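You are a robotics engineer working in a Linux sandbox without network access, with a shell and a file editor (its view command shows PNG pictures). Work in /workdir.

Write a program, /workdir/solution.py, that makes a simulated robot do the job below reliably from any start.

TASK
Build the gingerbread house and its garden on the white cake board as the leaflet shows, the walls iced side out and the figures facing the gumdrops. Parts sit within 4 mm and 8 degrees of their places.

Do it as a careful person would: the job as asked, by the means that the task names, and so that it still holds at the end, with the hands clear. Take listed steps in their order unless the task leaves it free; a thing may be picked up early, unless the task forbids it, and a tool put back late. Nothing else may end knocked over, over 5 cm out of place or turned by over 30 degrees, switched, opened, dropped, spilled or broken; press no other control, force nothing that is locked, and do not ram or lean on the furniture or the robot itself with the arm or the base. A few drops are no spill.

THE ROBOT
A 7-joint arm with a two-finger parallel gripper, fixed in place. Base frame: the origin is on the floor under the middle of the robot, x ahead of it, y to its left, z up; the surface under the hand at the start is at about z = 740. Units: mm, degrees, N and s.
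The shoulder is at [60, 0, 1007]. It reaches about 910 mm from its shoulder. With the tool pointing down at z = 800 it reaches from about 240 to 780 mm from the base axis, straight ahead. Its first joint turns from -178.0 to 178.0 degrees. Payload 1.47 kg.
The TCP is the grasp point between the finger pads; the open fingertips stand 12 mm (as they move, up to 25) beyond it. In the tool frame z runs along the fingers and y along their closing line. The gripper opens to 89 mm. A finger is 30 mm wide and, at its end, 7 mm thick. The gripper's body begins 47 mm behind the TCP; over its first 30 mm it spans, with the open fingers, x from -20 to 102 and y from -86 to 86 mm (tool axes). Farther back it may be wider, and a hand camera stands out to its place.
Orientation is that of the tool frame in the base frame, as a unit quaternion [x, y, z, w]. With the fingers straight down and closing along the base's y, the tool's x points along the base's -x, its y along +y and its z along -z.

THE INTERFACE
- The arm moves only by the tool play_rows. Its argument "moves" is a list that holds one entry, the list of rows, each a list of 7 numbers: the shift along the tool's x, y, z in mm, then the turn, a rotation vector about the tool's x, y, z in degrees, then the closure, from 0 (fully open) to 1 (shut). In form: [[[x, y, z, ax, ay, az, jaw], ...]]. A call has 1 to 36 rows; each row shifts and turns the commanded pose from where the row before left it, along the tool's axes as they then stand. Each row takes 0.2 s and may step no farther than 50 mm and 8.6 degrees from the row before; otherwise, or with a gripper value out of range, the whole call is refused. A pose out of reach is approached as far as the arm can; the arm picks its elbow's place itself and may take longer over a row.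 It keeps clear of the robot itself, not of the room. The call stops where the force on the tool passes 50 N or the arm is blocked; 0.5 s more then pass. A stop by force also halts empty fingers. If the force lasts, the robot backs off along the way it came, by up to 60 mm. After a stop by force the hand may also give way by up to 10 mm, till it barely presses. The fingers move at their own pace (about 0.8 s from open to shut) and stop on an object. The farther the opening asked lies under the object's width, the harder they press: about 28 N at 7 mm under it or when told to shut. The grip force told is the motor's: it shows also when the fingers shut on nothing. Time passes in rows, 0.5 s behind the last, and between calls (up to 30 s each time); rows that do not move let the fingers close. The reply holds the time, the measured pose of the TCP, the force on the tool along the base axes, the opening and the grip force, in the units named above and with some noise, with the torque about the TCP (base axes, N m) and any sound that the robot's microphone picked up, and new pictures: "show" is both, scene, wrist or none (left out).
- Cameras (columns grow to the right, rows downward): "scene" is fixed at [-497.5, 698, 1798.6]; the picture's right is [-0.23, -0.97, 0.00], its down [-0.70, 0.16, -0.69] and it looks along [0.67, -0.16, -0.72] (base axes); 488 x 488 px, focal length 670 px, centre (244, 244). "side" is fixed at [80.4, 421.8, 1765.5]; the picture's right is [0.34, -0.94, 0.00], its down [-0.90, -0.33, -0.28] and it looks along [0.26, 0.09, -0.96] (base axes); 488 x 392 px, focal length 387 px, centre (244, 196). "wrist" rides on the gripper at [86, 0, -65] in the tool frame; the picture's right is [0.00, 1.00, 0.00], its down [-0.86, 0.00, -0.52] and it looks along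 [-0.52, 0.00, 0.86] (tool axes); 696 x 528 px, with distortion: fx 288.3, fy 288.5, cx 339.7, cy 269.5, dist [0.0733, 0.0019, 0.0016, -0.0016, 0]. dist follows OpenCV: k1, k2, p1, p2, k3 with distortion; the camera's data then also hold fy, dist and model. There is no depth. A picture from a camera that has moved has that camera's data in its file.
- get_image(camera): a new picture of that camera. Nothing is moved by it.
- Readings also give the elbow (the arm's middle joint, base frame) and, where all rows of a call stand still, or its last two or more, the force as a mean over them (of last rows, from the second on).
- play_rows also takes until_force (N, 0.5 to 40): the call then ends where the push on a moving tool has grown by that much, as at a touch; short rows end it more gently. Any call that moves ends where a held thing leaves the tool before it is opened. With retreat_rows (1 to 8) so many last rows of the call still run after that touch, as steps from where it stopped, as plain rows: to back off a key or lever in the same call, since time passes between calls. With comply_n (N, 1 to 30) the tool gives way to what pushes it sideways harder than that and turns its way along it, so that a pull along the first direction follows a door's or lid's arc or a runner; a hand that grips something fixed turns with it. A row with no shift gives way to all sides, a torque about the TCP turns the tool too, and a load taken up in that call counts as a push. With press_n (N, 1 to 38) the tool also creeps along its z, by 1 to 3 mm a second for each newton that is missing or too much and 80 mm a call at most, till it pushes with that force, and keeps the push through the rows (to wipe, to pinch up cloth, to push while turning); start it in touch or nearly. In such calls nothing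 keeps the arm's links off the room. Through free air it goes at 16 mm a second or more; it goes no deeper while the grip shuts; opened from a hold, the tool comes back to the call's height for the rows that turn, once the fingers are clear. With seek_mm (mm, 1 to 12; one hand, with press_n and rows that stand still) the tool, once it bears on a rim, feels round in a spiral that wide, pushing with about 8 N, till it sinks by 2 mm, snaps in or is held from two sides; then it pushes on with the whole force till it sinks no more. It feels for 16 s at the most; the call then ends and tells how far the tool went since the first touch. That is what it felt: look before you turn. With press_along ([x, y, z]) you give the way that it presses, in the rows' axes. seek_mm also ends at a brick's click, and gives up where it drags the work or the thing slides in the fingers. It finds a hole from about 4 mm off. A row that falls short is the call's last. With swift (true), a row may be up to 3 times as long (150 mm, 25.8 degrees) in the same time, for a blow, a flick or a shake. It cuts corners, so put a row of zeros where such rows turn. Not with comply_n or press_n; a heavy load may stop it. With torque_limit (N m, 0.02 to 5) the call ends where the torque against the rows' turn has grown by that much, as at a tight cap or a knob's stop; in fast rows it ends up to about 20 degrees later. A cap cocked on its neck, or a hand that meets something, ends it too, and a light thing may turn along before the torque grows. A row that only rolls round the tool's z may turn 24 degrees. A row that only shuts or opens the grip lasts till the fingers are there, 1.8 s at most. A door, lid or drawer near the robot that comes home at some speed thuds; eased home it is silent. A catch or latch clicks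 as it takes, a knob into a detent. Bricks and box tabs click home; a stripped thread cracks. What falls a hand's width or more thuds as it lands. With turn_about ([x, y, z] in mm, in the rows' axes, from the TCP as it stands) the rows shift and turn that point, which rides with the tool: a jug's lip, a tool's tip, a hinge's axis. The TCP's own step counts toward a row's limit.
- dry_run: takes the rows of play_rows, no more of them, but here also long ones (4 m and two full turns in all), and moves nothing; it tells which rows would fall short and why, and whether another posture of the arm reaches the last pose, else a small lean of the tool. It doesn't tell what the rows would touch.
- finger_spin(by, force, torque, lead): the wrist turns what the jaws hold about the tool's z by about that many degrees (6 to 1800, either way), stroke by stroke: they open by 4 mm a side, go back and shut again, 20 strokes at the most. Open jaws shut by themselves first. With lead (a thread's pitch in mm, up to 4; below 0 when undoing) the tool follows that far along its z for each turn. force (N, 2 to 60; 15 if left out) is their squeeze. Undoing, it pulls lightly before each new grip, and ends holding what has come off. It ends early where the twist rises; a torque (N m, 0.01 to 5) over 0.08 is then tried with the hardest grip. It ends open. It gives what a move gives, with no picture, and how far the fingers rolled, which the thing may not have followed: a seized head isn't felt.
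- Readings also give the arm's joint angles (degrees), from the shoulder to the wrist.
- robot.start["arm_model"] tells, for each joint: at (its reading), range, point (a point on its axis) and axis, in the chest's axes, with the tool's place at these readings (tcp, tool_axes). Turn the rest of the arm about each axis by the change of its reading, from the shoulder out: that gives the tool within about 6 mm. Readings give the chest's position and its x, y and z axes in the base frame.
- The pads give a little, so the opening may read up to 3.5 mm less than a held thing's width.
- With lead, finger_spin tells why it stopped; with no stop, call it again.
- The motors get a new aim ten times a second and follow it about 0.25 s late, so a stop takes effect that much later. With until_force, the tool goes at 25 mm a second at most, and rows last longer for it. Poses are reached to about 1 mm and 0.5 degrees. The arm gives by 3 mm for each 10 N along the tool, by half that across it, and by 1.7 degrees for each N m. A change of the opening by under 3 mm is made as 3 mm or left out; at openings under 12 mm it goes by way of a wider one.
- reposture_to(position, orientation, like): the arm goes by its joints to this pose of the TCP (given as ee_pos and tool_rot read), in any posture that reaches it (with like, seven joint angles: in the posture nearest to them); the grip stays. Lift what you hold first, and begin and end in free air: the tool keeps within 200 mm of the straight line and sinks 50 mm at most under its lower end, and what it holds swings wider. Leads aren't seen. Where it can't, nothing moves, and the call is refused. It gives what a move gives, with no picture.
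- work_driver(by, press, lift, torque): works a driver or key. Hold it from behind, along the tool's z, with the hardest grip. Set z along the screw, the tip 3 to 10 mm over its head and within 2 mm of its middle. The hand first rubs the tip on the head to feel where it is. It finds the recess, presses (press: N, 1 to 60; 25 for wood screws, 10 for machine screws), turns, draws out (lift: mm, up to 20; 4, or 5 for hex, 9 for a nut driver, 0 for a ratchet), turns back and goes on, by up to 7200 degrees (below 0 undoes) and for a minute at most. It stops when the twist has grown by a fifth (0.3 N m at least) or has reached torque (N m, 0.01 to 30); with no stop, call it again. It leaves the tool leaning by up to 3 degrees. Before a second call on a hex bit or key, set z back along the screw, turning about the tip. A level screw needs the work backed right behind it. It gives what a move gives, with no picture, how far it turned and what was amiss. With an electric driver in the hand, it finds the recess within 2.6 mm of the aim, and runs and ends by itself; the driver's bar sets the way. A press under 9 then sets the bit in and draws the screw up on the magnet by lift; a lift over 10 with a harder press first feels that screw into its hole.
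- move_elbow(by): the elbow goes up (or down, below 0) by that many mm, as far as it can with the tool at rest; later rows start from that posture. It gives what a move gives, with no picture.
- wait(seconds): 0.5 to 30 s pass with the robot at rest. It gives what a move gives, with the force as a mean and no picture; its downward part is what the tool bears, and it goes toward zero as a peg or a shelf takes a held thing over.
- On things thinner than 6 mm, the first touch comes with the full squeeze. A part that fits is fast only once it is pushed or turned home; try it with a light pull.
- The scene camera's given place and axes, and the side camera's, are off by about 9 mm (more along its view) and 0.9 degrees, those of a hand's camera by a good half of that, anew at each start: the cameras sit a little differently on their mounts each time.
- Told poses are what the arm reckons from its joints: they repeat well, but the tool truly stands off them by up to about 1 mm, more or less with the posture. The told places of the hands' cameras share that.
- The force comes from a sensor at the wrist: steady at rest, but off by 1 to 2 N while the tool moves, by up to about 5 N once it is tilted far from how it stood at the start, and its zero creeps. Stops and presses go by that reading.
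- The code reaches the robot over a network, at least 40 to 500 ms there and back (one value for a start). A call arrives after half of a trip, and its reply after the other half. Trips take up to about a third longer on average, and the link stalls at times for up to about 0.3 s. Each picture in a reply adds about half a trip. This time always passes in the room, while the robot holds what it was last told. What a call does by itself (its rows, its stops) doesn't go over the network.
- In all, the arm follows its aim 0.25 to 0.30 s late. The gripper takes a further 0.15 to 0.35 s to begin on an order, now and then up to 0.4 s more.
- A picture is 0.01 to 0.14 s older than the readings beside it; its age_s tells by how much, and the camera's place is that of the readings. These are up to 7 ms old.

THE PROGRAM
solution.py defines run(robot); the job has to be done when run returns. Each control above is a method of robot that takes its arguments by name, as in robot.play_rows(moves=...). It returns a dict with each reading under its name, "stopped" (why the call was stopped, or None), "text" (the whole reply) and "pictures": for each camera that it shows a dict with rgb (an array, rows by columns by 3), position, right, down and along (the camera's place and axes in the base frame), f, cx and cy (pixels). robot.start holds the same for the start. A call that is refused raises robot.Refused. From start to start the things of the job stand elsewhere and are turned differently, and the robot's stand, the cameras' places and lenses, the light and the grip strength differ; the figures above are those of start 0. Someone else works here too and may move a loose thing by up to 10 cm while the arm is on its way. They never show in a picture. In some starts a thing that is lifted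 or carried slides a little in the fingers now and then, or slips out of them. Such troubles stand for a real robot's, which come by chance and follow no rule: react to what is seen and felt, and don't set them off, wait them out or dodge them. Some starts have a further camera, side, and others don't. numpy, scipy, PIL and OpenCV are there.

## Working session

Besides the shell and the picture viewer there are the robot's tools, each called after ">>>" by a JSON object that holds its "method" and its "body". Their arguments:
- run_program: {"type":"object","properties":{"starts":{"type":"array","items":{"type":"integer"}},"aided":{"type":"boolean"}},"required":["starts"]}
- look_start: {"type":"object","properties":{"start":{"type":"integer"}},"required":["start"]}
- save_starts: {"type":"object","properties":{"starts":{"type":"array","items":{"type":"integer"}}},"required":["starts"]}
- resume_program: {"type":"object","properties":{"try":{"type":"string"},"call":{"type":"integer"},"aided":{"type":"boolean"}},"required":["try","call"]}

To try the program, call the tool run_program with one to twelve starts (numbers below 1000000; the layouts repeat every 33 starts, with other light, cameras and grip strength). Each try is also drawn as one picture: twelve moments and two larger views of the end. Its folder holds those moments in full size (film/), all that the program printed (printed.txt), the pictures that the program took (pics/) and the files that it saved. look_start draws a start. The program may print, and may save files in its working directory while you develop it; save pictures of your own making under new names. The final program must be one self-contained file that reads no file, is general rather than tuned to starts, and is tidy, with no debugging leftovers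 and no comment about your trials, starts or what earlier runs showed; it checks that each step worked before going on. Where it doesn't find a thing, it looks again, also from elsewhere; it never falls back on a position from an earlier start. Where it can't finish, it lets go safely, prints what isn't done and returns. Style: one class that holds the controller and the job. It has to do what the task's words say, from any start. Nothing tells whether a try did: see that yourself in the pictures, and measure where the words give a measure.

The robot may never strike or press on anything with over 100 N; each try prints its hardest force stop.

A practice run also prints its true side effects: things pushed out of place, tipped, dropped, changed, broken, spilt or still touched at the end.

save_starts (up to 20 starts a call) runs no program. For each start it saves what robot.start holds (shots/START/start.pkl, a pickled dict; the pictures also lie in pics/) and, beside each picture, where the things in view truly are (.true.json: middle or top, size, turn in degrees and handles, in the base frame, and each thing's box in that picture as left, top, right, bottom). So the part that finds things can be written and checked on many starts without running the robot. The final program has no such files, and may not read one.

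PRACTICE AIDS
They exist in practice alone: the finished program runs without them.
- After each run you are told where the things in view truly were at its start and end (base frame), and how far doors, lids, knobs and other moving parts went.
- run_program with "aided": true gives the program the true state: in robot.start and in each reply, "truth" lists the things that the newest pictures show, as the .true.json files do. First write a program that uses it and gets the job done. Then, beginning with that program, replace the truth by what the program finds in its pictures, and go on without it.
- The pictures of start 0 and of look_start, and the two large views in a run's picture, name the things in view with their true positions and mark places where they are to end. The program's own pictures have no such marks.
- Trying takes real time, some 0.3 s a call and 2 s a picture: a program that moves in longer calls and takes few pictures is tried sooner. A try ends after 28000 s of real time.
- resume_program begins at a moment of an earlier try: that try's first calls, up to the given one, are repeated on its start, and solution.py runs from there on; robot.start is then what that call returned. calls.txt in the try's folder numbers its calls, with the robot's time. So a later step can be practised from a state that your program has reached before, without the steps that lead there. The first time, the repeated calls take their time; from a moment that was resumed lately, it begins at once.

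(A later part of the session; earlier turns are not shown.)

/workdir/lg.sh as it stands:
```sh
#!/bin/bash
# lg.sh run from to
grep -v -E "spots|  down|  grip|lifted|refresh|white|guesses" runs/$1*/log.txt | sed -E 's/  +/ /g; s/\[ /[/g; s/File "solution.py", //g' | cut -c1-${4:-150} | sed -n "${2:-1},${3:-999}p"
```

>>> {"method": "run_program", "body": {"starts": [47,48,49,50,53,54,55,56,91,92,95,52]}}

```text
start 47: the program ran to its end; ended at 975 s after 411 calls; force stops 0; side effects: none; picture: runs/028_start47/film.png
truly, at the start (base frame, mm): slotted cake board middle [375.0, 346.0, 748.0], turned -45.0 degrees; back gable middle [200.0, 641.0, 804.0], turned -45.0 degrees; door gable middle [151.0, 592.0, 804.0], turned -45.0 degrees; gingerbread wall middle [86.0, 558.0, 779.0], turned -45.0 degrees; gingerbread wall middle [176.0, 467.0, 779.0], turned -45.0 degrees; gingerbread tree middle [295.0, 547.0, 786.0], turned -45.0 degrees; gingerbread tree middle [245.0, 497.0, 786.0], turned -45.0 degrees; gingerbread man middle [120.0, 431.0, 779.0], turned -45.0 degrees; gingerbread snowman middle [50.0, 502.0, 780.0], turned -45.0 degrees; roof slab middle [589.0, 226.0, 767.0], turned -40.0 degrees; roof slab middle [532.0, 157.0, 767.0], turned -40.0 degrees; long candy stick middle [485.0, 100.0, 768.0], turned 50.0 degrees; short candy stick middle [701.0, 150.0, 775.0], turned 140.0 degrees; short candy stick middle [671.0, 113.0, 775.0], turned 140.0 degrees; short candy stick middle [640.0, 76.0, 775.0], turned 140.0 degrees; short candy stick middle [610.0, 39.0, 775.0], turned 140.0 degrees
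truly, at the end (base frame, mm): slotted cake board middle [375.0, 346.0, 748.0], turned -45.0 degrees; back gable middle [439.0, 410.0, 804.0], turned 135.0 degrees; door gable middle [368.0, 339.0, 804.0], turned -45.0 degrees; gingerbread wall middle [440.0, 338.0, 779.0], turned 45.0 degrees; gingerbread wall middle [367.0, 411.0, 779.0], turned -135.0 degrees; gingerbread tree middle [465.0, 292.0, 786.0], turned -45.0 degrees; gingerbread tree middle [320.0, 437.0, 786.0], turned -45.0 degrees; gingerbread man middle [274.0, 376.0, 779.0], turned -45.0 degrees; gingerbread snowman middle [404.0, 247.0, 780.0], turned -45.0 degrees; roof slab middle [431.0, 346.0, 844.0], turned 45.0 degrees; roof slab middle [375.0, 403.0, 844.0], turned -135.0 degrees; long candy stick middle [404.0, 375.0, 869.0], turned -45.0 degrees; short candy stick middle [363.0, 285.0, 776.0], turned 98.0 degrees; short candy stick middle [313.0, 335.0, 776.0], turned 120.0 degrees; short candy stick middle [515.0, 332.0, 776.0], turned 163.0 degrees; short candy stick middle [359.0, 486.0, 776.0], turned -180.0 degrees
The house and its garden are built.
cpu 52 calls 410 shots 128

start 48: the program ran to its end; ended at 1151 s after 470 calls; force stops 0; side effects: none; picture: runs/028_start48/film.png
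truly, at the start (base frame, mm): slotted cake board middle [510.0, 80.0, 748.0], turned -90.0 degrees; back gable middle [595.0, 412.0, 804.0], turned -90.0 degrees; door gable middle [525.0, 412.0, 804.0], turned -90.0 degrees; gingerbread wall middle [455.0, 434.0, 779.0], turned -90.0 degrees; gingerbread wall middle [455.0, 306.0, 779.0], turned -90.0 degrees; gingerbread tree middle [595.0, 278.0, 786.0], turned -90.0 degrees; gingerbread tree middle [525.0, 278.0, 786.0], turned -90.0 degrees; gingerbread man middle [390.0, 320.0, 779.0], turned -90.0 degrees; gingerbread snowman middle [390.0, 420.0, 780.0], turned -90.0 degrees; roof slab middle [582.0, -170.0, 767.0], turned -90.0 degrees; roof slab middle [492.0, -170.0, 767.0], turned -90.0 degrees; long candy stick middle [419.0, -170.0, 768.0], turned 0.0 degrees; short candy stick middle [595.0, -305.0, 775.0], turned 90.0 degrees; short candy stick middle [547.0, -305.0, 775.0], turned 90.0 degrees; short candy stick middle [499.0, -305.0, 775.0], turned 90.0 degrees; short candy stick middle [451.0, -305.0, 775.0], turned 90.0 degrees
truly, at the end (base frame, mm): slotted cake board middle [510.0, 80.0, 748.0], turned -90.0 degrees; back gable middle [600.0, 80.0, 804.0], turned 90.0 degrees; door gable middle [500.0, 80.0, 804.0], turned -90.0 degrees; gingerbread wall middle [551.0, 29.0, 779.0], turned 0.0 degrees; gingerbread wall middle [551.0, 131.0, 779.0], turned 180.0 degrees; gingerbread tree middle [535.0, -22.0, 786.0], turned -90.0 degrees; gingerbread tree middle [535.0, 182.0, 786.0], turned -90.0 degrees; gingerbread man middle [460.0, 172.0, 779.0], turned -90.0 degrees; gingerbread snowman middle [460.0, -11.0, 780.0], turned -90.0 degrees; roof slab middle [551.0, 40.0, 844.0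], turned 0.0 degrees; roof slab middle [550.0, 120.0, 844.0], turned 180.0 degrees; long candy stick middle [551.0, 80.0, 869.0], turned 90.0 degrees; short candy stick middle [458.0, 44.0, 776.0], turned 30.0 degrees; short candy stick middle [458.0, 116.0, 776.0], turned 90.0 degrees; short candy stick middle [598.0, -30.0, 776.0], turned 121.0 degrees; short candy stick middle [599.0, 191.0, 776.0], turned 90.0 degrees
The house and its garden are built.
cpu 57 calls 468 shots 146

start 49: the program ran to its end; ended at 1459 s after 560 calls; force stops 0; side effects: none; picture: runs/028_start49/film.png
truly, at the start (base frame, mm): slotted cake board middle [410.0, 311.0, 748.0], turned -45.0 degrees; back gable middle [235.0, 606.0, 804.0], turned -45.0 degrees; door gable middle [186.0, 556.0, 804.0], turned -45.0 degrees; gingerbread wall middle [121.0, 523.0, 779.0], turned -45.0 degrees; gingerbread wall middle [211.0, 432.0, 779.0], turned -45.0 degrees; gingerbread tree middle [330.0, 511.0, 786.0], turned -45.0 degrees; gingerbread tree middle [281.0, 462.0, 786.0], turned -45.0 degrees; gingerbread man middle [156.0, 396.0, 779.0], turned -45.0 degrees; gingerbread snowman middle [85.0, 467.0, 780.0], turned -45.0 degrees; roof slab middle [638.0, 179.0, 767.0], turned -49.0 degrees; roof slab middle [570.0, 121.0, 767.0], turned -49.0 degrees; long candy stick middle [515.0, 73.0, 768.0], turned 41.0 degrees; short candy stick middle [736.0, 86.0, 775.0], turned 131.0 degrees; short candy stick middle [700.0, 54.0, 775.0], turned 131.0 degrees; short candy stick middle [664.0, 23.0, 775.0], turned 131.0 degrees; short candy stick middle [627.0, -8.0, 775.0], turned 131.0 degrees
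truly, at the end (base frame, mm): slotted cake board middle [410.0, 311.0, 748.0], turned -45.0 degrees; back gable middle [473.0, 375.0, 804.0], turned 135.0 degrees; door gable middle [403.0, 304.0, 804.0], turned -45.0 degrees; gingerbread wall middle [475.0, 303.0, 779.0], turned 45.0 degrees; gingerbread wall middle [401.0, 376.0, 779.0], turned -135.0 degrees; gingerbread tree middle [500.0, 256.0, 786.0], turned -45.0 degrees; gingerbread tree middle [355.0, 401.0, 786.0], turned -45.0 degrees; gingerbread man middle [310.0, 340.0, 779.0], turned -45.0 degrees; gingerbread snowman middle [439.0, 211.0, 780.0], turned -45.0 degrees; roof slab middle [467.0, 312.0, 844.0], turned 45.0 degrees; roof slab middle [411.0, 369.0, 844.0], turned -135.0 degrees; long candy stick middle [439.0, 340.0, 869.0], turned 135.0 degrees; short candy stick middle [399.0, 248.0, 776.0], turned 90.0 degrees; short candy stick middle [347.0, 300.0, 776.0], turned 121.0 degrees; short candy stick middle [550.0, 296.0, 776.0], turned 165.0 degrees; short candy stick middle [394.0, 451.0, 776.0], turned -180.0 degrees
The house and its garden are built.
cpu 62 calls 558 shots 156

start 50: the program ran to its end; ended at 1143 s after 461 calls; force stops 0; side effects: none; picture: runs/028_start50/film.png
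truly, at the start (base frame, mm): slotted cake board middle [410.0, 311.0, 748.0], turned -45.0 degrees; back gable middle [228.0, 606.0, 804.0], turned -44.0 degrees; door gable middle [179.0, 555.0, 804.0], turned -44.0 degrees; gingerbread wall middle [115.0, 520.0, 779.0], turned -44.0 degrees; gingerbread wall middle [207.0, 431.0, 779.0], turned -44.0 degrees; gingerbread tree middle [324.0, 513.0, 786.0], turned -44.0 degrees; gingerbread tree middle [276.0, 463.0, 786.0], turned -44.0 degrees; gingerbread man middle [152.0, 394.0, 779.0], turned -44.0 degrees; gingerbread snowman middle [80.0, 463.0, 780.0], turned -44.0 degrees; roof slab middle [645.0, 207.0, 767.0], turned -45.0 degrees; roof slab middle [581.0, 144.0, 767.0], turned -45.0 degrees; long candy stick middle [529.0, 93.0, 768.0], turned 45.0 degrees; short candy stick middle [749.0, 120.0, 775.0], turned 135.0 degrees; short candy stick middle [715.0, 86.0, 775.0], turned 135.0 degrees; short candy stick middle [680.0, 53.0, 775.0], turned 135.0 degrees; short candy stick middle [646.0, 19.0, 775.0], turned 135.0 degrees
truly, at the end (base frame, mm): slotted cake board middle [410.0, 311.0, 748.0], turned -45.0 degrees; back gable middle [474.0, 375.0, 804.0], turned 135.0 degrees; door gable middle [403.0, 304.0, 804.0], turned -45.0 degrees; gingerbread wall middle [474.0, 303.0, 779.0], turned 45.0 degrees; gingerbread wall middle [403.0, 377.0, 779.0], turned -135.0 degrees; gingerbread tree middle [501.0, 257.0, 786.0], turned -45.0 degrees; gingerbread tree middle [355.0, 401.0, 786.0], turned -45.0 degrees; gingerbread man middle [310.0, 341.0, 779.0], turned -45.0 degrees; gingerbread snowman middle [440.0, 211.0, 780.0], turned -45.0 degrees; roof slab middle [410.0, 367.0, 844.0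], turned -135.0 degrees; roof slab middle [468.0, 311.0, 844.0], turned 45.0 degrees; long candy stick middle [439.0, 340.0, 869.0], turned 135.0 degrees; short candy stick middle [399.0, 250.0, 776.0], turned 122.0 degrees; short candy stick middle [348.0, 300.0, 776.0], turned 135.0 degrees; short candy stick middle [550.0, 296.0, 776.0], turned 117.0 degrees; short candy stick middle [395.0, 451.0, 776.0], turned -178.0 degrees
The house and its garden are built.
cpu 54 calls 460 shots 139

start 53: the program ran to its end; ended at 338 s after 149 calls; force stops 0; side effects: none; picture: runs/028_start53/film.png
truly, at the start (base frame, mm): slotted cake board middle [339.0, 382.0, 748.0], turned -45.0 degrees; back gable middle [165.0, 677.0, 804.0], turned -45.0 degrees; door gable middle [115.0, 627.0, 804.0], turned -45.0 degrees; gingerbread wall middle [50.0, 593.0, 779.0], turned -45.0 degrees; gingerbread wall middle [141.0, 503.0, 779.0], turned -45.0 degrees; gingerbread tree middle [260.0, 582.0, 786.0], turned -45.0 degrees; gingerbread tree middle [210.0, 532.0, 786.0], turned -45.0 degrees; gingerbread man middle [85.0, 467.0, 779.0], turned -45.0 degrees; gingerbread snowman middle [14.0, 537.0, 780.0], turned -45.0 degrees; roof slab middle [565.0, 290.0, 767.0], turned -32.0 degrees; roof slab middle [524.0, 167.0, 767.0], turned -40.0 degrees; long candy stick middle [477.0, 112.0, 768.0], turned 50.0 degrees; short candy stick middle [694.0, 159.0, 775.0], turned 140.0 degrees; short candy stick middle [663.0, 122.0, 775.0], turned 140.0 degrees; short candy stick middle [632.0, 85.0, 775.0], turned 140.0 degrees; short candy stick middle [601.0, 49.0, 775.0], turned 140.0 degrees
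truly, at the end (base frame, mm): slotted cake board middle [339.0, 382.0, 748.0], turned -45.0 degrees; back gable middle [404.0, 446.0, 804.0], turned 135.0 degrees; door gable middle [333.0, 374.0, 804.0], turned -45.0 degrees; gingerbread wall middle [405.0, 375.0, 779.0], turned 45.0 degrees; gingerbread wall middle [332.0, 447.0, 779.0], turned -135.0 degrees; gingerbread tree middle [260.0, 582.0, 786.0], turned -45.0 degrees; gingerbread tree middle [210.0, 532.0, 786.0], turned -45.0 degrees; gingerbread man middle [85.0, 467.0, 779.0], turned -45.0 degrees; gingerbread snowman middle [14.0, 537.0, 780.0], turned -45.0 degrees; roof slab middle [565.0, 290.0, 767.0], turned -32.0 degrees; roof slab middle [396.0, 381.0, 844.0], turned 45.0 degrees; long candy stick middle [477.0, 112.0, 768.0], turned 50.0 degrees; short candy stick middle [694.0, 159.0, 775.0], turned 140.0 degrees; short candy stick middle [663.0, 122.0, 775.0], turned 140.0 degrees; short candy stick middle [632.0, 85.0, 775.0], turned 140.0 degrees; short candy stick middle [601.0, 49.0, 775.0], turned 140.0 degrees
Not done: left roof slab, ridge stick, back left post, back right post, front left post, front right post, left tree, right tree, man, snowman, red gumdrop, yellow gumdrop, green gumdrop, orange gumdrop, purple gumdrop. Last trouble: the hand can't get at it.
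cpu 22 calls 147 shots 43

start 54: the program ran to its end; ended at 1040 s after 446 calls; force stops 0; side effects: none; picture: runs/028_start54/film.png
truly, at the start (base frame, mm): slotted cake board middle [510.0, 80.0, 748.0], turned -90.0 degrees; back gable middle [595.0, 412.0, 804.0], turned -90.0 degrees; door gable middle [525.0, 412.0, 804.0], turned -90.0 degrees; gingerbread wall middle [455.0, 434.0, 779.0], turned -90.0 degrees; gingerbread wall middle [455.0, 306.0, 779.0], turned -90.0 degrees; gingerbread tree middle [595.0, 278.0, 786.0], turned -90.0 degrees; gingerbread tree middle [525.0, 278.0, 786.0], turned -90.0 degrees; gingerbread man middle [390.0, 320.0, 779.0], turned -90.0 degrees; gingerbread snowman middle [390.0, 420.0, 780.0], turned -90.0 degrees; roof slab middle [577.0, -190.0, 767.0], turned -98.0 degrees; roof slab middle [488.0, -177.0, 767.0], turned -98.0 degrees; long candy stick middle [416.0, -166.0, 768.0], turned -8.0 degrees; short candy stick middle [570.0, -326.0, 775.0], turned 82.0 degrees; short candy stick middle [523.0, -319.0, 775.0], turned 82.0 degrees; short candy stick middle [475.0, -312.0, 775.0], turned 82.0 degrees; short candy stick middle [428.0, -305.0, 775.0], turned 82.0 degrees
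truly, at the end (base frame, mm): slotted cake board middle [510.0, 80.0, 748.0], turned -90.0 degrees; back gable middle [600.0, 81.0, 804.0], turned 90.0 degrees; door gable middle [500.0, 81.0, 804.0], turned -90.0 degrees; gingerbread wall middle [551.0, 29.0, 779.0], turned 0.0 degrees; gingerbread wall middle [550.0, 132.0, 779.0], turned -180.0 degrees; gingerbread tree middle [535.0, -22.0, 786.0], turned -90.0 degrees; gingerbread tree middle [535.0, 183.0, 786.0], turned -90.0 degrees; gingerbread man middle [460.0, 172.0, 779.0], turned -90.0 degrees; gingerbread snowman middle [460.0, -11.0, 780.0], turned -90.0 degrees; roof slab middle [550.0, 41.0, 844.0], turned 0.0 degrees; roof slab middle [551.0, 121.0, 844.0], turned 180.0 degrees; long candy stick middle [551.0, 81.0, 869.0], turned 90.0 degrees; short candy stick middle [458.0, 45.0, 776.0], turned 15.0 degrees; short candy stick middle [458.0, 116.0, 776.0], turned -180.0 degrees; short candy stick middle [598.0, -29.0, 776.0], turned 30.0 degrees; short candy stick middle [598.0, 191.0, 776.0], turned 60.0 degrees
The house and its garden are built.
cpu 52 calls 443 shots 133

start 55: the program ran to its end; ended at 1111 s after 476 calls; force stops 0; side effects: none; picture: runs/028_start55/film.png
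truly, at the start (base frame, mm): slotted cake board middle [510.0, 80.0, 748.0], turned -90.0 degrees; back gable middle [595.0, 412.0, 804.0], turned -90.0 degrees; door gable middle [525.0, 412.0, 804.0], turned -90.0 degrees; gingerbread wall middle [455.0, 434.0, 779.0], turned -90.0 degrees; gingerbread wall middle [455.0, 306.0, 779.0], turned -90.0 degrees; gingerbread tree middle [595.0, 278.0, 786.0], turned -90.0 degrees; gingerbread tree middle [525.0, 278.0, 786.0], turned -90.0 degrees; gingerbread man middle [390.0, 320.0, 779.0], turned -90.0 degrees; gingerbread snowman middle [390.0, 420.0, 780.0], turned -90.0 degrees; roof slab middle [595.0, -201.0, 767.0], turned 93.0 degrees; roof slab middle [492.0, -171.0, 767.0], turned -87.0 degrees; long candy stick middle [419.0, -174.0, 768.0], turned 3.0 degrees; short candy stick middle [602.0, -300.0, 775.0], turned 93.0 degrees; short candy stick middle [554.0, -302.0, 775.0], turned 93.0 degrees; short candy stick middle [506.0, -305.0, 775.0], turned 93.0 degrees; short candy stick middle [458.0, -308.0, 775.0], turned 93.0 degrees
truly, at the end (base frame, mm): slotted cake board middle [510.0, 80.0, 748.0], turned -90.0 degrees; back gable middle [600.0, 80.0, 804.0], turned 90.0 degrees; door gable middle [500.0, 81.0, 804.0], turned -90.0 degrees; gingerbread wall middle [551.0, 28.0, 779.0], turned 0.0 degrees; gingerbread wall middle [550.0, 132.0, 779.0], turned -180.0 degrees; gingerbread tree middle [535.0, -22.0, 786.0], turned -90.0 degrees; gingerbread tree middle [535.0, 182.0, 786.0], turned -90.0 degrees; gingerbread man middle [460.0, 171.0, 779.0], turned -90.0 degrees; gingerbread snowman middle [460.0, -11.0, 780.0], turned -90.0 degrees; roof slab middle [549.0, 40.0, 844.0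], turned 0.0 degrees; roof slab middle [551.0, 120.0, 844.0], turned 180.0 degrees; long candy stick middle [551.0, 80.0, 869.0], turned 90.0 degrees; short candy stick middle [457.0, 44.0, 776.0], turned 33.0 degrees; short candy stick middle [458.0, 116.0, 776.0], turned 75.0 degrees; short candy stick middle [598.0, -30.0, 776.0], turned 105.0 degrees; short candy stick middle [598.0, 189.0, 776.0], turned 75.0 degrees
The house and its garden are built.
cpu 54 calls 474 shots 143

start 56: the program ran to its end; ended at 1185 s after 458 calls; force stops 0; side effects: none; picture: runs/028_start56/film.png
truly, at the start (base frame, mm): slotted cake board middle [560.0, 130.0, 748.0], turned -90.0 degrees; back gable middle [645.0, 462.0, 804.0], turned -90.0 degrees; door gable middle [575.0, 462.0, 804.0], turned -90.0 degrees; gingerbread wall middle [505.0, 484.0, 779.0], turned -90.0 degrees; gingerbread wall middle [505.0, 356.0, 779.0], turned -90.0 degrees; gingerbread tree middle [645.0, 328.0, 786.0], turned -90.0 degrees; gingerbread tree middle [575.0, 328.0, 786.0], turned -90.0 degrees; gingerbread man middle [440.0, 370.0, 779.0], turned -90.0 degrees; gingerbread snowman middle [440.0, 470.0, 780.0], turned -90.0 degrees; roof slab middle [632.0, -123.0, 767.0], turned -89.0 degrees; roof slab middle [542.0, -124.0, 767.0], turned -89.0 degrees; long candy stick middle [470.0, -125.0, 768.0], turned 1.0 degrees; short candy stick middle [647.0, -258.0, 775.0], turned 91.0 degrees; short candy stick middle [599.0, -258.0, 775.0], turned 91.0 degrees; short candy stick middle [551.0, -259.0, 775.0], turned 91.0 degrees; short candy stick middle [504.0, -260.0, 775.0], turned 91.0 degrees
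truly, at the end (base frame, mm): slotted cake board middle [560.0, 130.0, 748.0], turned -90.0 degrees; back gable middle [650.0, 130.0, 804.0], turned 90.0 degrees; door gable middle [550.0, 130.0, 804.0], turned -90.0 degrees; gingerbread wall middle [600.0, 78.0, 779.0], turned 0.0 degrees; gingerbread wall middle [600.0, 181.0, 779.0], turned -180.0 degrees; gingerbread tree middle [585.0, 28.0, 786.0], turned -90.0 degrees; gingerbread tree middle [585.0, 232.0, 786.0], turned -90.0 degrees; gingerbread man middle [510.0, 221.0, 779.0], turned -90.0 degrees; gingerbread snowman middle [510.0, 39.0, 780.0], turned -90.0 degrees; roof slab middle [600.0, 170.0, 844.0], turned 180.0 degrees; roof slab middle [601.0, 90.0, 844.0], turned 0.0 degrees; long candy stick middle [600.0, 130.0, 869.0], turned 90.0 degrees; short candy stick middle [508.0, 94.0, 776.0], turned 30.0 degrees; short candy stick middle [508.0, 166.0, 776.0], turned 90.0 degrees; short candy stick middle [648.0, 19.0, 776.0], turned 135.0 degrees; short candy stick middle [648.0, 240.0, 776.0], turned 76.0 degrees
The house and its garden are built.
cpu 57 calls 456 shots 150

start 91: the program ran to its end; ended at 1584 s after 512 calls; force stops 0; side effects: none; picture: runs/028_start91/film.png
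truly, at the start (base frame, mm): slotted cake board middle [410.0, 382.0, 748.0], turned -45.0 degrees; back gable middle [235.0, 677.0, 804.0], turned -45.0 degrees; door gable middle [186.0, 627.0, 804.0], turned -45.0 degrees; gingerbread wall middle [121.0, 593.0, 779.0], turned -45.0 degrees; gingerbread wall middle [211.0, 503.0, 779.0], turned -45.0 degrees; gingerbread tree middle [330.0, 582.0, 786.0], turned -45.0 degrees; gingerbread tree middle [281.0, 532.0, 786.0], turned -45.0 degrees; gingerbread man middle [156.0, 467.0, 779.0], turned -45.0 degrees; gingerbread snowman middle [85.0, 537.0, 780.0], turned -45.0 degrees; roof slab middle [638.0, 256.0, 767.0], turned -45.0 degrees; roof slab middle [574.0, 192.0, 767.0], turned -45.0 degrees; long candy stick middle [523.0, 141.0, 768.0], turned 45.0 degrees; short candy stick middle [742.0, 170.0, 775.0], turned 135.0 degrees; short candy stick middle [709.0, 136.0, 775.0], turned 135.0 degrees; short candy stick middle [675.0, 102.0, 775.0], turned 135.0 degrees; short candy stick middle [641.0, 68.0, 775.0], turned 135.0 degrees
truly, at the end (base frame, mm): slotted cake board middle [410.0, 382.0, 748.0], turned -45.0 degrees; back gable middle [474.0, 446.0, 804.0], turned 135.0 degrees; door gable middle [402.0, 375.0, 804.0], turned -45.0 degrees; gingerbread wall middle [475.0, 374.0, 779.0], turned 45.0 degrees; gingerbread wall middle [401.0, 446.0, 779.0], turned -135.0 degrees; gingerbread tree middle [500.0, 327.0, 786.0], turned -45.0 degrees; gingerbread tree middle [356.0, 472.0, 786.0], turned -45.0 degrees; gingerbread man middle [310.0, 411.0, 779.0], turned -45.0 degrees; gingerbread snowman middle [440.0, 282.0, 780.0], turned -45.0 degrees; roof slab middle [410.0, 439.0,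 844.0], turned -135.0 degrees; roof slab middle [466.0, 382.0, 844.0], turned 45.0 degrees; long candy stick middle [438.0, 410.0, 869.0], turned -45.0 degrees; short candy stick middle [399.0, 320.0, 776.0], turned 120.0 degrees; short candy stick middle [348.0, 371.0, 776.0], turned -135.0 degrees; short candy stick middle [550.0, 366.0, 776.0], turned 100.0 degrees; short candy stick middle [394.0, 521.0, 776.0], turned 90.0 degrees
Not done: green gumdrop. Last trouble: the hand can't get at it.
cpu 278 calls 510 shots 205

start 92: the program ran to its end; ended at 1120 s after 437 calls; force stops 0; side effects: none; picture: runs/028_start92/film.png
truly, at the start (base frame, mm): slotted cake board middle [410.0, 311.0, 748.0], turned -45.0 degrees; back gable middle [235.0, 606.0, 804.0], turned -45.0 degrees; door gable middle [186.0, 556.0, 804.0], turned -45.0 degrees; gingerbread wall middle [121.0, 523.0, 779.0], turned -45.0 degrees; gingerbread wall middle [211.0, 432.0, 779.0], turned -45.0 degrees; gingerbread tree middle [330.0, 511.0, 786.0], turned -45.0 degrees; gingerbread tree middle [281.0, 462.0, 786.0], turned -45.0 degrees; gingerbread man middle [156.0, 396.0, 779.0], turned -45.0 degrees; gingerbread snowman middle [85.0, 467.0, 780.0], turned -45.0 degrees; roof slab middle [603.0, 265.0, 767.0], turned 133.0 degrees; roof slab middle [574.0, 122.0, 767.0], turned -45.0 degrees; long candy stick middle [523.0, 70.0, 768.0], turned 45.0 degrees; short candy stick middle [742.0, 99.0, 775.0], turned 135.0 degrees; short candy stick middle [709.0, 65.0, 775.0], turned 135.0 degrees; short candy stick middle [675.0, 31.0, 775.0], turned 135.0 degrees; short candy stick middle [641.0, -3.0, 775.0], turned 135.0 degrees
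truly, at the end (base frame, mm): slotted cake board middle [410.0, 311.0, 748.0], turned -45.0 degrees; back gable middle [473.0, 375.0, 804.0], turned 135.0 degrees; door gable middle [403.0, 304.0, 804.0], turned -45.0 degrees; gingerbread wall middle [475.0, 303.0, 779.0], turned 45.0 degrees; gingerbread wall middle [401.0, 376.0, 779.0], turned -135.0 degrees; gingerbread tree middle [500.0, 256.0, 786.0], turned -45.0 degrees; gingerbread tree middle [355.0, 401.0, 786.0], turned -45.0 degrees; gingerbread man middle [310.0, 341.0, 779.0], turned -45.0 degrees; gingerbread snowman middle [440.0, 211.0, 780.0], turned -45.0 degrees; roof slab middle [410.0, 368.0, 844.0], turned -135.0 degrees; roof slab middle [467.0, 311.0, 844.0], turned 45.0 degrees; long candy stick middle [438.0, 339.0, 869.0], turned 135.0 degrees; short candy stick middle [399.0, 249.0, 776.0], turned 105.0 degrees; short candy stick middle [348.0, 301.0, 776.0], turned 150.0 degrees; short candy stick middle [550.0, 295.0, 776.0], turned 150.0 degrees; short candy stick middle [394.0, 451.0, 776.0], turned -165.0 degrees
The house and its garden are built.
cpu 61 calls 433 shots 140

start 95: the program ran to its end; ended at 1216 s after 443 calls; force stops 0; side effects: none; picture: runs/028_start95/film.png
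truly, at the start (base frame, mm): slotted cake board middle [375.0, 346.0, 748.0], turned -45.0 degrees; back gable middle [200.0, 641.0, 804.0], turned -45.0 degrees; door gable middle [151.0, 592.0, 804.0], turned -45.0 degrees; gingerbread wall middle [86.0, 558.0, 779.0], turned -45.0 degrees; gingerbread wall middle [176.0, 467.0, 779.0], turned -45.0 degrees; gingerbread tree middle [295.0, 547.0, 786.0], turned -45.0 degrees; gingerbread tree middle [245.0, 497.0, 786.0], turned -45.0 degrees; gingerbread man middle [120.0, 431.0, 779.0], turned -45.0 degrees; gingerbread snowman middle [50.0, 502.0, 780.0], turned -45.0 degrees; roof slab middle [602.0, 221.0, 767.0], turned -45.0 degrees; roof slab middle [539.0, 157.0, 767.0], turned -45.0 degrees; long candy stick middle [487.0, 105.0, 768.0], turned 45.0 degrees; short candy stick middle [707.0, 134.0, 775.0], turned 135.0 degrees; short candy stick middle [673.0, 100.0, 775.0], turned 135.0 degrees; short candy stick middle [639.0, 66.0, 775.0], turned 135.0 degrees; short candy stick middle [605.0, 33.0, 775.0], turned 135.0 degrees
truly, at the end (base frame, mm): slotted cake board middle [375.0, 346.0, 748.0], turned -45.0 degrees; back gable middle [438.0, 411.0, 804.0], turned 135.0 degrees; door gable middle [367.0, 339.0, 804.0], turned -45.0 degrees; gingerbread wall middle [439.0, 339.0, 779.0], turned 45.0 degrees; gingerbread wall middle [367.0, 411.0, 779.0], turned -135.0 degrees; gingerbread tree middle [465.0, 291.0, 786.0], turned -45.0 degrees; gingerbread tree middle [320.0, 437.0, 786.0], turned -45.0 degrees; gingerbread man middle [275.0, 376.0, 779.0], turned -45.0 degrees; gingerbread snowman middle [405.0, 247.0, 780.0], turned -45.0 degrees; roof slab middle [375.0, 404.0, 844.0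], turned -135.0 degrees; roof slab middle [431.0, 347.0, 844.0], turned 45.0 degrees; long candy stick middle [403.0, 375.0, 869.0], turned -45.0 degrees; short candy stick middle [363.0, 284.0, 776.0], turned 90.0 degrees; short candy stick middle [312.0, 335.0, 776.0], turned 150.0 degrees; short candy stick middle [515.0, 331.0, 776.0], turned 165.0 degrees; short candy stick middle [360.0, 487.0, 776.0], turned 90.0 degrees
The house and its garden are built.
cpu 57 calls 438 shots 142

start 52: the program ran to its end; ended at 1174 s after 456 calls; force stops 0; side effects: none; picture: runs/028_start52/film.png
truly, at the start (base frame, mm): slotted cake board middle [433.0, 133.0, 748.0], turned -90.0 degrees; back gable middle [545.0, 462.0, 804.0], turned -90.0 degrees; door gable middle [475.0, 462.0, 804.0], turned -90.0 degrees; gingerbread wall middle [405.0, 484.0, 779.0], turned -90.0 degrees; gingerbread wall middle [405.0, 356.0, 779.0], turned -90.0 degrees; gingerbread tree middle [545.0, 328.0, 786.0], turned -90.0 degrees; gingerbread tree middle [475.0, 328.0, 786.0], turned -90.0 degrees; gingerbread man middle [340.0, 370.0, 779.0], turned -90.0 degrees; gingerbread snowman middle [340.0, 470.0, 780.0], turned -90.0 degrees; roof slab middle [507.0, -108.0, 767.0], turned -87.0 degrees; roof slab middle [417.0, -113.0, 767.0], turned -87.0 degrees; long candy stick middle [345.0, -117.0, 768.0], turned 3.0 degrees; short candy stick middle [528.0, -242.0, 775.0], turned 93.0 degrees; short candy stick middle [480.0, -244.0, 775.0], turned 93.0 degrees; short candy stick middle [432.0, -247.0, 775.0], turned 93.0 degrees; short candy stick middle [384.0, -250.0, 775.0], turned 93.0 degrees
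truly, at the end (base frame, mm): slotted cake board middle [433.0, 133.0, 748.0], turned -90.0 degrees; back gable middle [523.0, 133.0, 804.0], turned 90.0 degrees; door gable middle [422.0, 133.0, 804.0], turned -90.0 degrees; gingerbread wall middle [474.0, 82.0, 779.0], turned 0.0 degrees; gingerbread wall middle [472.0, 184.0, 779.0], turned -180.0 degrees; gingerbread tree middle [458.0, 30.0, 786.0], turned -90.0 degrees; gingerbread tree middle [458.0, 235.0, 786.0], turned -90.0 degrees; gingerbread man middle [383.0, 224.0, 779.0], turned -90.0 degrees; gingerbread snowman middle [383.0, 41.0, 780.0], turned -90.0 degrees; roof slab middle [473.0, 173.0, 844.0], turned 180.0 degrees; roof slab middle [474.0, 93.0, 844.0], turned 0.0 degrees; long candy stick middle [474.0, 133.0, 869.0], turned 90.0 degrees; short candy stick middle [382.0, 97.0, 776.0], turned 31.0 degrees; short candy stick middle [381.0, 169.0, 776.0], turned 58.0 degrees; short candy stick middle [521.0, 23.0, 776.0], turned 122.0 degrees; short candy stick middle [521.0, 243.0, 776.0], turned 75.0 degrees
The house and its garden are built.
cpu 55 calls 450 shots 141
```

```bash
cd /workdir; ./lg.sh 028_start53 1 200 200 | grep -v -E "peck|seated|tight|slid in|  hold|unw" | tail -50; echo; grep -n -E "LOST|ERROR|FIND|PULL|NUDGE|squared|SLID|STOP " runs/028_*/log.txt | grep -v -E "peck|seated|laid" | cut -c1-170
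```

```text
[17 60s] == door gable 0
[17 60s] grasp door gable 1.45 side 0.06 tilt 0.0 span 561.38 room 18.5 [0. -0. 106.03] 
[20 79s] measure door gable [115.53 628.13 744.35] [-0.18 0.14 -0.25] [0.12 0.01 0.01] 0.87 (0.8631505039205181, 232)
[35 100s] place door gable board side 0.0 tilt 0.05 room 25.0 lean 0.0 745.23
[44 126s] CHECK door gable [0.69 0.79 -0.5 ] [0.66 -0.12 0.03] 0.88
[44 126s] == back gable 0
[44 126s] grasp back gable 2.16 side 179.99 tilt 0.0 span 616.11 room 25.0 [-0. -0. 106.03] 
[46 132s] measure back gable [165.63 677.75 744.29] [-0.04 0.62 -0.52] [0.11 -0.03 0.07] 0.86 (0.8403486056536275, 219)
[61 153s] place back gable board side 0.0 tilt 0.08 room 25.0 lean 0.0 745.26
[71 177s] CHECK back gable [-0.35 0.05 -0.3 ] [0.18 -0.09 0.08] 0.87
[71 177s] == left wall 0
[71 177s] grasp left wall 2.01 side 179.91 tilt 0.0 span 436.24 room 18.5 [-0. -0. 61.77] 
[73 187s] measure left wall [140.32 502.89 744.26] [-0.26 -0.9 -0.73] [-0.91 -0. 0.1 ] 0.88 (0.8691762433159943, 149)
[84 202s] place left wall board side 90.0 tilt 0.12 room 14.94 lean 0.0 745.15
[96 230s] CHECK left wall [0. -0.1 -0.45] [0.4 -0.45 -0.25] 0.91
[96 230s] == right wall 0
[96 230s] grasp right wall 2.68 side -0.02 tilt 0.0 span 519.9 room 19.61 [0. -0. 61.77] 
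[99 245s] measure right wall [50.43 594.51 744.43] [-0.43 0.06 -0.58] [0.36 -0.04 0.04] 0.82 (0.7742213722102, 149)
[114 264s] place right wall board side 90.0 tilt 0.04 room 14.96 lean 0.0 745.29
[129 296s] CHECK right wall [-0. -0.01 -0.46] [0.02 0.04 -0.12] 0.86
[129 296s] == inspect
[131 303s] CHECK door gable [-0.32 0.34 -0.25] [0.18 0.83 0.1 ] 0.74
[131 303s] CHECK back gable [-0.12 0.82 -0.5 ] [0.84 -0.09 -0.16] 0.85
[131 303s] CHECK left wall [0. -0.04 -0.65] [0.32 -0.02 0.09] 0.92
[131 303s] CHECK right wall [0. 0.01 -0.96] [-0.05 -0.21 0.11] 0.9
[131 303s] == right roof slab 0
[131 303s] grasp right roof slab 1.41 side 4.68 tilt 0.99 span 423.69 room 8.39 [0. -0. 33.42] 
[133 309s] measure right roof slab [524.92 167.59 755.64] [0.25 -0.35 0.36] [0.16 -0.13 0.08] 0.83 (0.824897826860587, 126)
[138 317s] place right roof slab board side 89.92 tilt 40.0 room 17.58 lean 40.0 834.2
[139 322s] hold 0.57 [-0.04 -0.05 0.39] [0.04 -0.22 -0.02] loose 0.76 [-0.07 -0.06 0.53] [0.05 -0.31 -0.03] 8.0
[139 322s] SLID
[140 323s] hold 0.8 [-0.15 -0.07 0.03] [0.05 -0.04 -0.04] loose 0.81 [-0.3 -0.08 0.07] [0.06 0.01 -0. ] 8.0
[143 328s] laid [-0.29 0.11 0.39] STOP [2.5, 0.2, 1.3]
[146 336s] CHECK right roof slab [-0.33 -0.42 0. ] [0.14 0.14 0.16] 0.93
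[146 336s] == left roof slab 0
[146 336s] ERROR the hand can't get at it [' line 1349, in pick', ' line 1304, in measure', ' line 1208, in make_room']
[146 336s] == left roof slab 1
[146 336s] ERROR the hand can't get at it [' line 1349, in pick', ' line 1304, in measure', ' line 1208, in make_room']
[146 336s] == left roof slab 2
[146 336s] ERROR the hand can't get at it [' line 1349, in pick', ' line 1304, in measure', ' line 1208, in make_room']
[146 336s] == left roof slab 3
[146 336s] ERROR the hand can't get at it [' line 1349, in pick', ' line 1304, in measure', ' line 1208, in make_room']
[146 336s] == left roof slab 4
[146 336s] ERROR the hand can't get at it [' line 1349, in pick', ' line 1304, in measure', ' line 1208, in make_room']
[146 336s] == left roof slab 5
[146 336s] ERROR the hand can't get at it [' line 1349, in pick', ' line 1304, in measure', ' line 1208, in make_room']
[146 336s] == left roof slab 6
[146 336s] ERROR the hand can't get at it [' line 1349, in pick', ' line 1304, in measure', ' line 1208, in make_room']
[146 336s] == left roof slab 7
[146 336s] ERROR the hand can't get at it [' line 1349, in pick', ' line 1304, in measure', ' line 1208, in make_room']

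runs/028_start47/log.txt:275:[335 780s] SLID
runs/028_start48/log.txt:137:[144 385s] SLID
runs/028_start48/log.txt:169:[178 461s] SLID
runs/028_start48/log.txt:190:[209 518s] SLID
runs/028_start48/log.txt:291:[341 828s] SLID
runs/028_start49/log.txt:121:[154 417s] SLID
runs/028_start49/log.txt:137:[171 470s] SLID
runs/028_start49/log.txt:323:[402 1034s] SLID
runs/028_start49/log.txt:385:[465 1199s] SLID
runs/028_start49/log.txt:401:[480 1240s] LOST stopped in row 4: the held thing left the tool; the commanded pose is now the measured one ['stopped in row 4: the held thin
runs/028_start49/log.txt:402:[480 1240s] ERROR it slipped out of the fingers ['  File "solution.py", line 1381, in lift', '  File "solution.py", line 615, in move', '  Fi
runs/028_start49/log.txt:404:[481 1242s] FIND purple gumdrop
runs/028_start50/log.txt:333:[400 992s] SLID
runs/028_start52/log.txt:118:[130 373s] SLID
runs/028_start52/log.txt:350:[392 1020s]   PULL [  1.2  -19.96  -0.  ]
runs/028_start53/log.txt:117:[139 322s] SLID
runs/028_start53/log.txt:126:[146 336s] ERROR the hand can't get at it ['  File "solution.py", line 1349, in pick', '  File "solution.py", line 1304, in measure', '  File
runs/028_start53/log.txt:128:[146 336s] ERROR the hand can't get at it ['  File "solution.py", line 1349, in pick', '  File "solution.py", line 1304, in measure', '  File
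runs/028_start53/log.txt:130:[146 336s] ERROR the hand can't get at it ['  File "solution.py", line 1349, in pick', '  File "solution.py", line 1304, in measure', '  File
runs/028_start53/log.txt:132:[146 336s] ERROR the hand can't get at it ['  File "solution.py", line 1349, in pick', '  File "solution.py", line 1304, in measure', '  File
runs/028_start53/log.txt:134:[146 336s] ERROR the hand can't get at it ['  File "solution.py", line 1349, in pick', '  File "solution.py", line 1304, in measure', '  File
runs/028_start53/log.txt:136:[146 336s] ERROR the hand can't get at it ['  File "solution.py", line 1349, in pick', '  File "solution.py", line 1304, in measure', '  File
runs/028_start53/log.txt:138:[146 336s] ERROR the hand can't get at it ['  File "solution.py", line 1349, in pick', '  File "solution.py", line 1304, in measure', '  File
runs/028_start53/log.txt:140:[146 336s] ERROR the hand can't get at it ['  File "solution.py", line 1349, in pick', '  File "solution.py", line 1304, in measure', '  File
runs/028_start54/log.txt:313:[389 897s] FIND green gumdrop
runs/028_start54/log.txt:359:[433 1008s] SLID
runs/028_start55/log.txt:395:[464 1079s] SLID
runs/028_start56/log.txt:107:[118 336s] SLID
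runs/028_start56/log.txt:123:[133 373s] SLID
runs/028_start56/log.txt:284:[324 846s] FIND red gumdrop
runs/028_start56/log.txt:325:[367 961s] SLID
runs/028_start56/log.txt:341:[382 995s] SLID
runs/028_start56/log.txt:359:[399 1034s] SLID
runs/028_start56/log.txt:405:[446 1157s] SLID
runs/028_start91/log.txt:113:[130 362s] LOST stopped in row 5: the held thing left the tool; the commanded pose is now the measured one ['stopped in row 5: the held thing
runs/028_start91/log.txt:114:[130 362s] ERROR it slipped out of the fingers ['  File "solution.py", line 649, in route', '  File "solution.py", line 615, in move', '  Fil
runs/028_start91/log.txt:116:[130 362s] FIND left roof slab
runs/028_start91/log.txt:123:[140 388s] LOST stopped in row 4: the held thing left the tool; the commanded pose is now the measured one ['stopped in row 4: the held thing
runs/028_start91/log.txt:124:[140 388s] ERROR it slipped out of the fingers ['  File "solution.py", line 1381, in lift', '  File "solution.py", line 615, in move', '  Fil
runs/028_start91/log.txt:126:[140 388s] FIND left roof slab
runs/028_start91/log.txt:187:[208 569s] LOST stopped in row 6: the held thing left the tool; the commanded pose is now the measured one ['stopped in row 6: the held thing
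runs/028_start91/log.txt:188:[208 569s] ERROR it slipped out of the fingers ['  File "solution.py", line 649, in route', '  File "solution.py", line 615, in move', '  Fil
runs/028_start91/log.txt:190:[208 569s] FIND back right post
runs/028_start91/log.txt:200:[223 608s]   squared [-0.6   0.61 -0.23] [110.  64.   0.]
runs/028_start91/log.txt:312:[361 946s] LOST stopped in row 12: the held thing left the tool; the commanded pose is now the measured one ['stopped in row 12: the held thi
runs/028_start91/log.txt:313:[361 946s] ERROR it slipped out of the fingers ['  File "solution.py", line 649, in route', '  File "solution.py", line 615, in move', '  Fil
runs/028_start91/log.txt:315:[361 946s] FIND red gumdrop
runs/028_start91/log.txt:327:[373 980s] SLID
runs/028_start91/log.txt:339:[382 1002s]   PULL [ 14.14 -14.14   0.  ]
runs/028_start91/log.txt:357:[401 1060s] SLID
runs/028_start91/log.txt:368:[411 1085s]   NUDGE [31.48 31.45 -0.  ] 24.81 0.29 0.84
runs/028_start91/log.txt:372:[417 1116s] ERROR the hand can't get at it ['  File "solution.py", line 1304, in measure', '  File "solution.py", line 1204, in make_room', '
runs/028_start91/log.txt:375:[419 1129s] ERROR the hand can't get at it ['  File "solution.py", line 1304, in measure', '  File "solution.py", line 1204, in make_room', '
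runs/028_start91/log.txt:378:[422 1145s] ERROR the hand can't get at it ['  File "solution.py", line 1304, in measure', '  File "solution.py", line 1204, in make_room', '
runs/028_start91/log.txt:381:[424 1158s] ERROR the hand can't get at it ['  File "solution.py", line 1304, in measure', '  File "solution.py", line 1204, in make_room', '
runs/028_start91/log.txt:384:[427 1173s] ERROR the hand can't get at it ['  File "solution.py", line 1304, in measure', '  File "solution.py", line 1204, in make_room', '
runs/028_start91/log.txt:387:[429 1186s] ERROR the hand can't get at it ['  File "solution.py", line 1304, in measure', '  File "solution.py", line 1204, in make_room', '
runs/028_start91/log.txt:390:[432 1202s] ERROR the hand can't get at it ['  File "solution.py", line 1304, in measure', '  File "solution.py", line 1204, in make_room', '
runs/028_start91/log.txt:455:[466 1307s] ERROR the hand can't get at it ['  File "solution.py", line 1304, in measure', '  File "solution.py", line 1204, in make_room', '
runs/028_start91/log.txt:458:[468 1322s] ERROR the hand can't get at it ['  File "solution.py", line 1304, in measure', '  File "solution.py", line 1204, in make_room', '
runs/028_start91/log.txt:461:[471 1338s] ERROR the hand can't get at it ['  File "solution.py", line 1304, in measure', '  File "solution.py", line 1204, in make_room', '
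runs/028_start91/log.txt:464:[473 1354s] ERROR the hand can't get at it ['  File "solution.py", line 1304, in measure', '  File "solution.py", line 1204, in make_room', '
runs/028_start91/log.txt:467:[476 1370s] ERROR the hand can't get at it ['  File "solution.py", line 1304, in measure', '  File "solution.py", line 1204, in make_room', '
runs/028_start91/log.txt:470:[478 1385s] ERROR the hand can't get at it ['  File "solution.py", line 1304, in measure', '  File "solution.py", line 1204, in make_room', '
runs/028_start91/log.txt:473:[481 1401s] ERROR the hand can't get at it ['  File "solution.py", line 1304, in measure', '  File "solution.py", line 1204, in make_room', '
runs/028_start91/log.txt:476:[483 1416s] ERROR the hand can't get at it ['  File "solution.py", line 1304, in measure', '  File "solution.py", line 1204, in make_room', '
runs/028_start91/log.txt:509:[488 1445s] ERROR the hand can't get at it ['  File "solution.py", line 1304, in measure', '  File "solution.py", line 1204, in make_room', '
runs/028_start91/log.txt:512:[490 1461s] ERROR the hand can't get at it ['  File "solution.py", line 1304, in measure', '  File "solution.py", line 1204, in make_room', '
runs/028_start91/log.txt:515:[493 1476s] ERROR the hand can't get at it ['  File "solution.py", line 1304, in measure', '  File "solution.py", line 1204, in make_room', '
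runs/028_start91/log.txt:518:[495 1492s] ERROR the hand can't get at it ['  File "solution.py", line 1304, in measure', '  File "solution.py", line 1204, in make_room', '
runs/028_start91/log.txt:521:[498 1507s] ERROR the hand can't get at it ['  File "solution.py", line 1304, in measure', '  File "solution.py", line 1204, in make_room', '
runs/028_start91/log.txt:524:[500 1523s] ERROR the hand can't get at it ['  File "solution.py", line 1304, in measure', '  File "solution.py", line 1204, in make_room', '
runs/028_start91/log.txt:527:[503 1539s] ERROR the hand can't get at it ['  File "solution.py", line 1304, in measure', '  File "solution.py", line 1204, in make_room', '
runs/028_start91/log.txt:530:[505 1554s] ERROR the hand can't get at it ['  File "solution.py", line 1304, in measure', '  File "solution.py", line 1204, in make_room', '
runs/028_start92/log.txt:275:[318 820s] FIND red gumdrop
runs/028_start92/log.txt:327:[375 961s]   NUDGE [44.5  -0.06  0.  ] 15.0 1.1 1.74
runs/028_start92/log.txt:332:[381 984s]   NUDGE [43.   11.46  0.  ] 24.81 0.77 1.74
runs/028_start95/log.txt:280:[322 890s] SLID
runs/028_start95/log.txt:292:[332 922s]   PULL [ 14.13 -14.15   0.  ]
```

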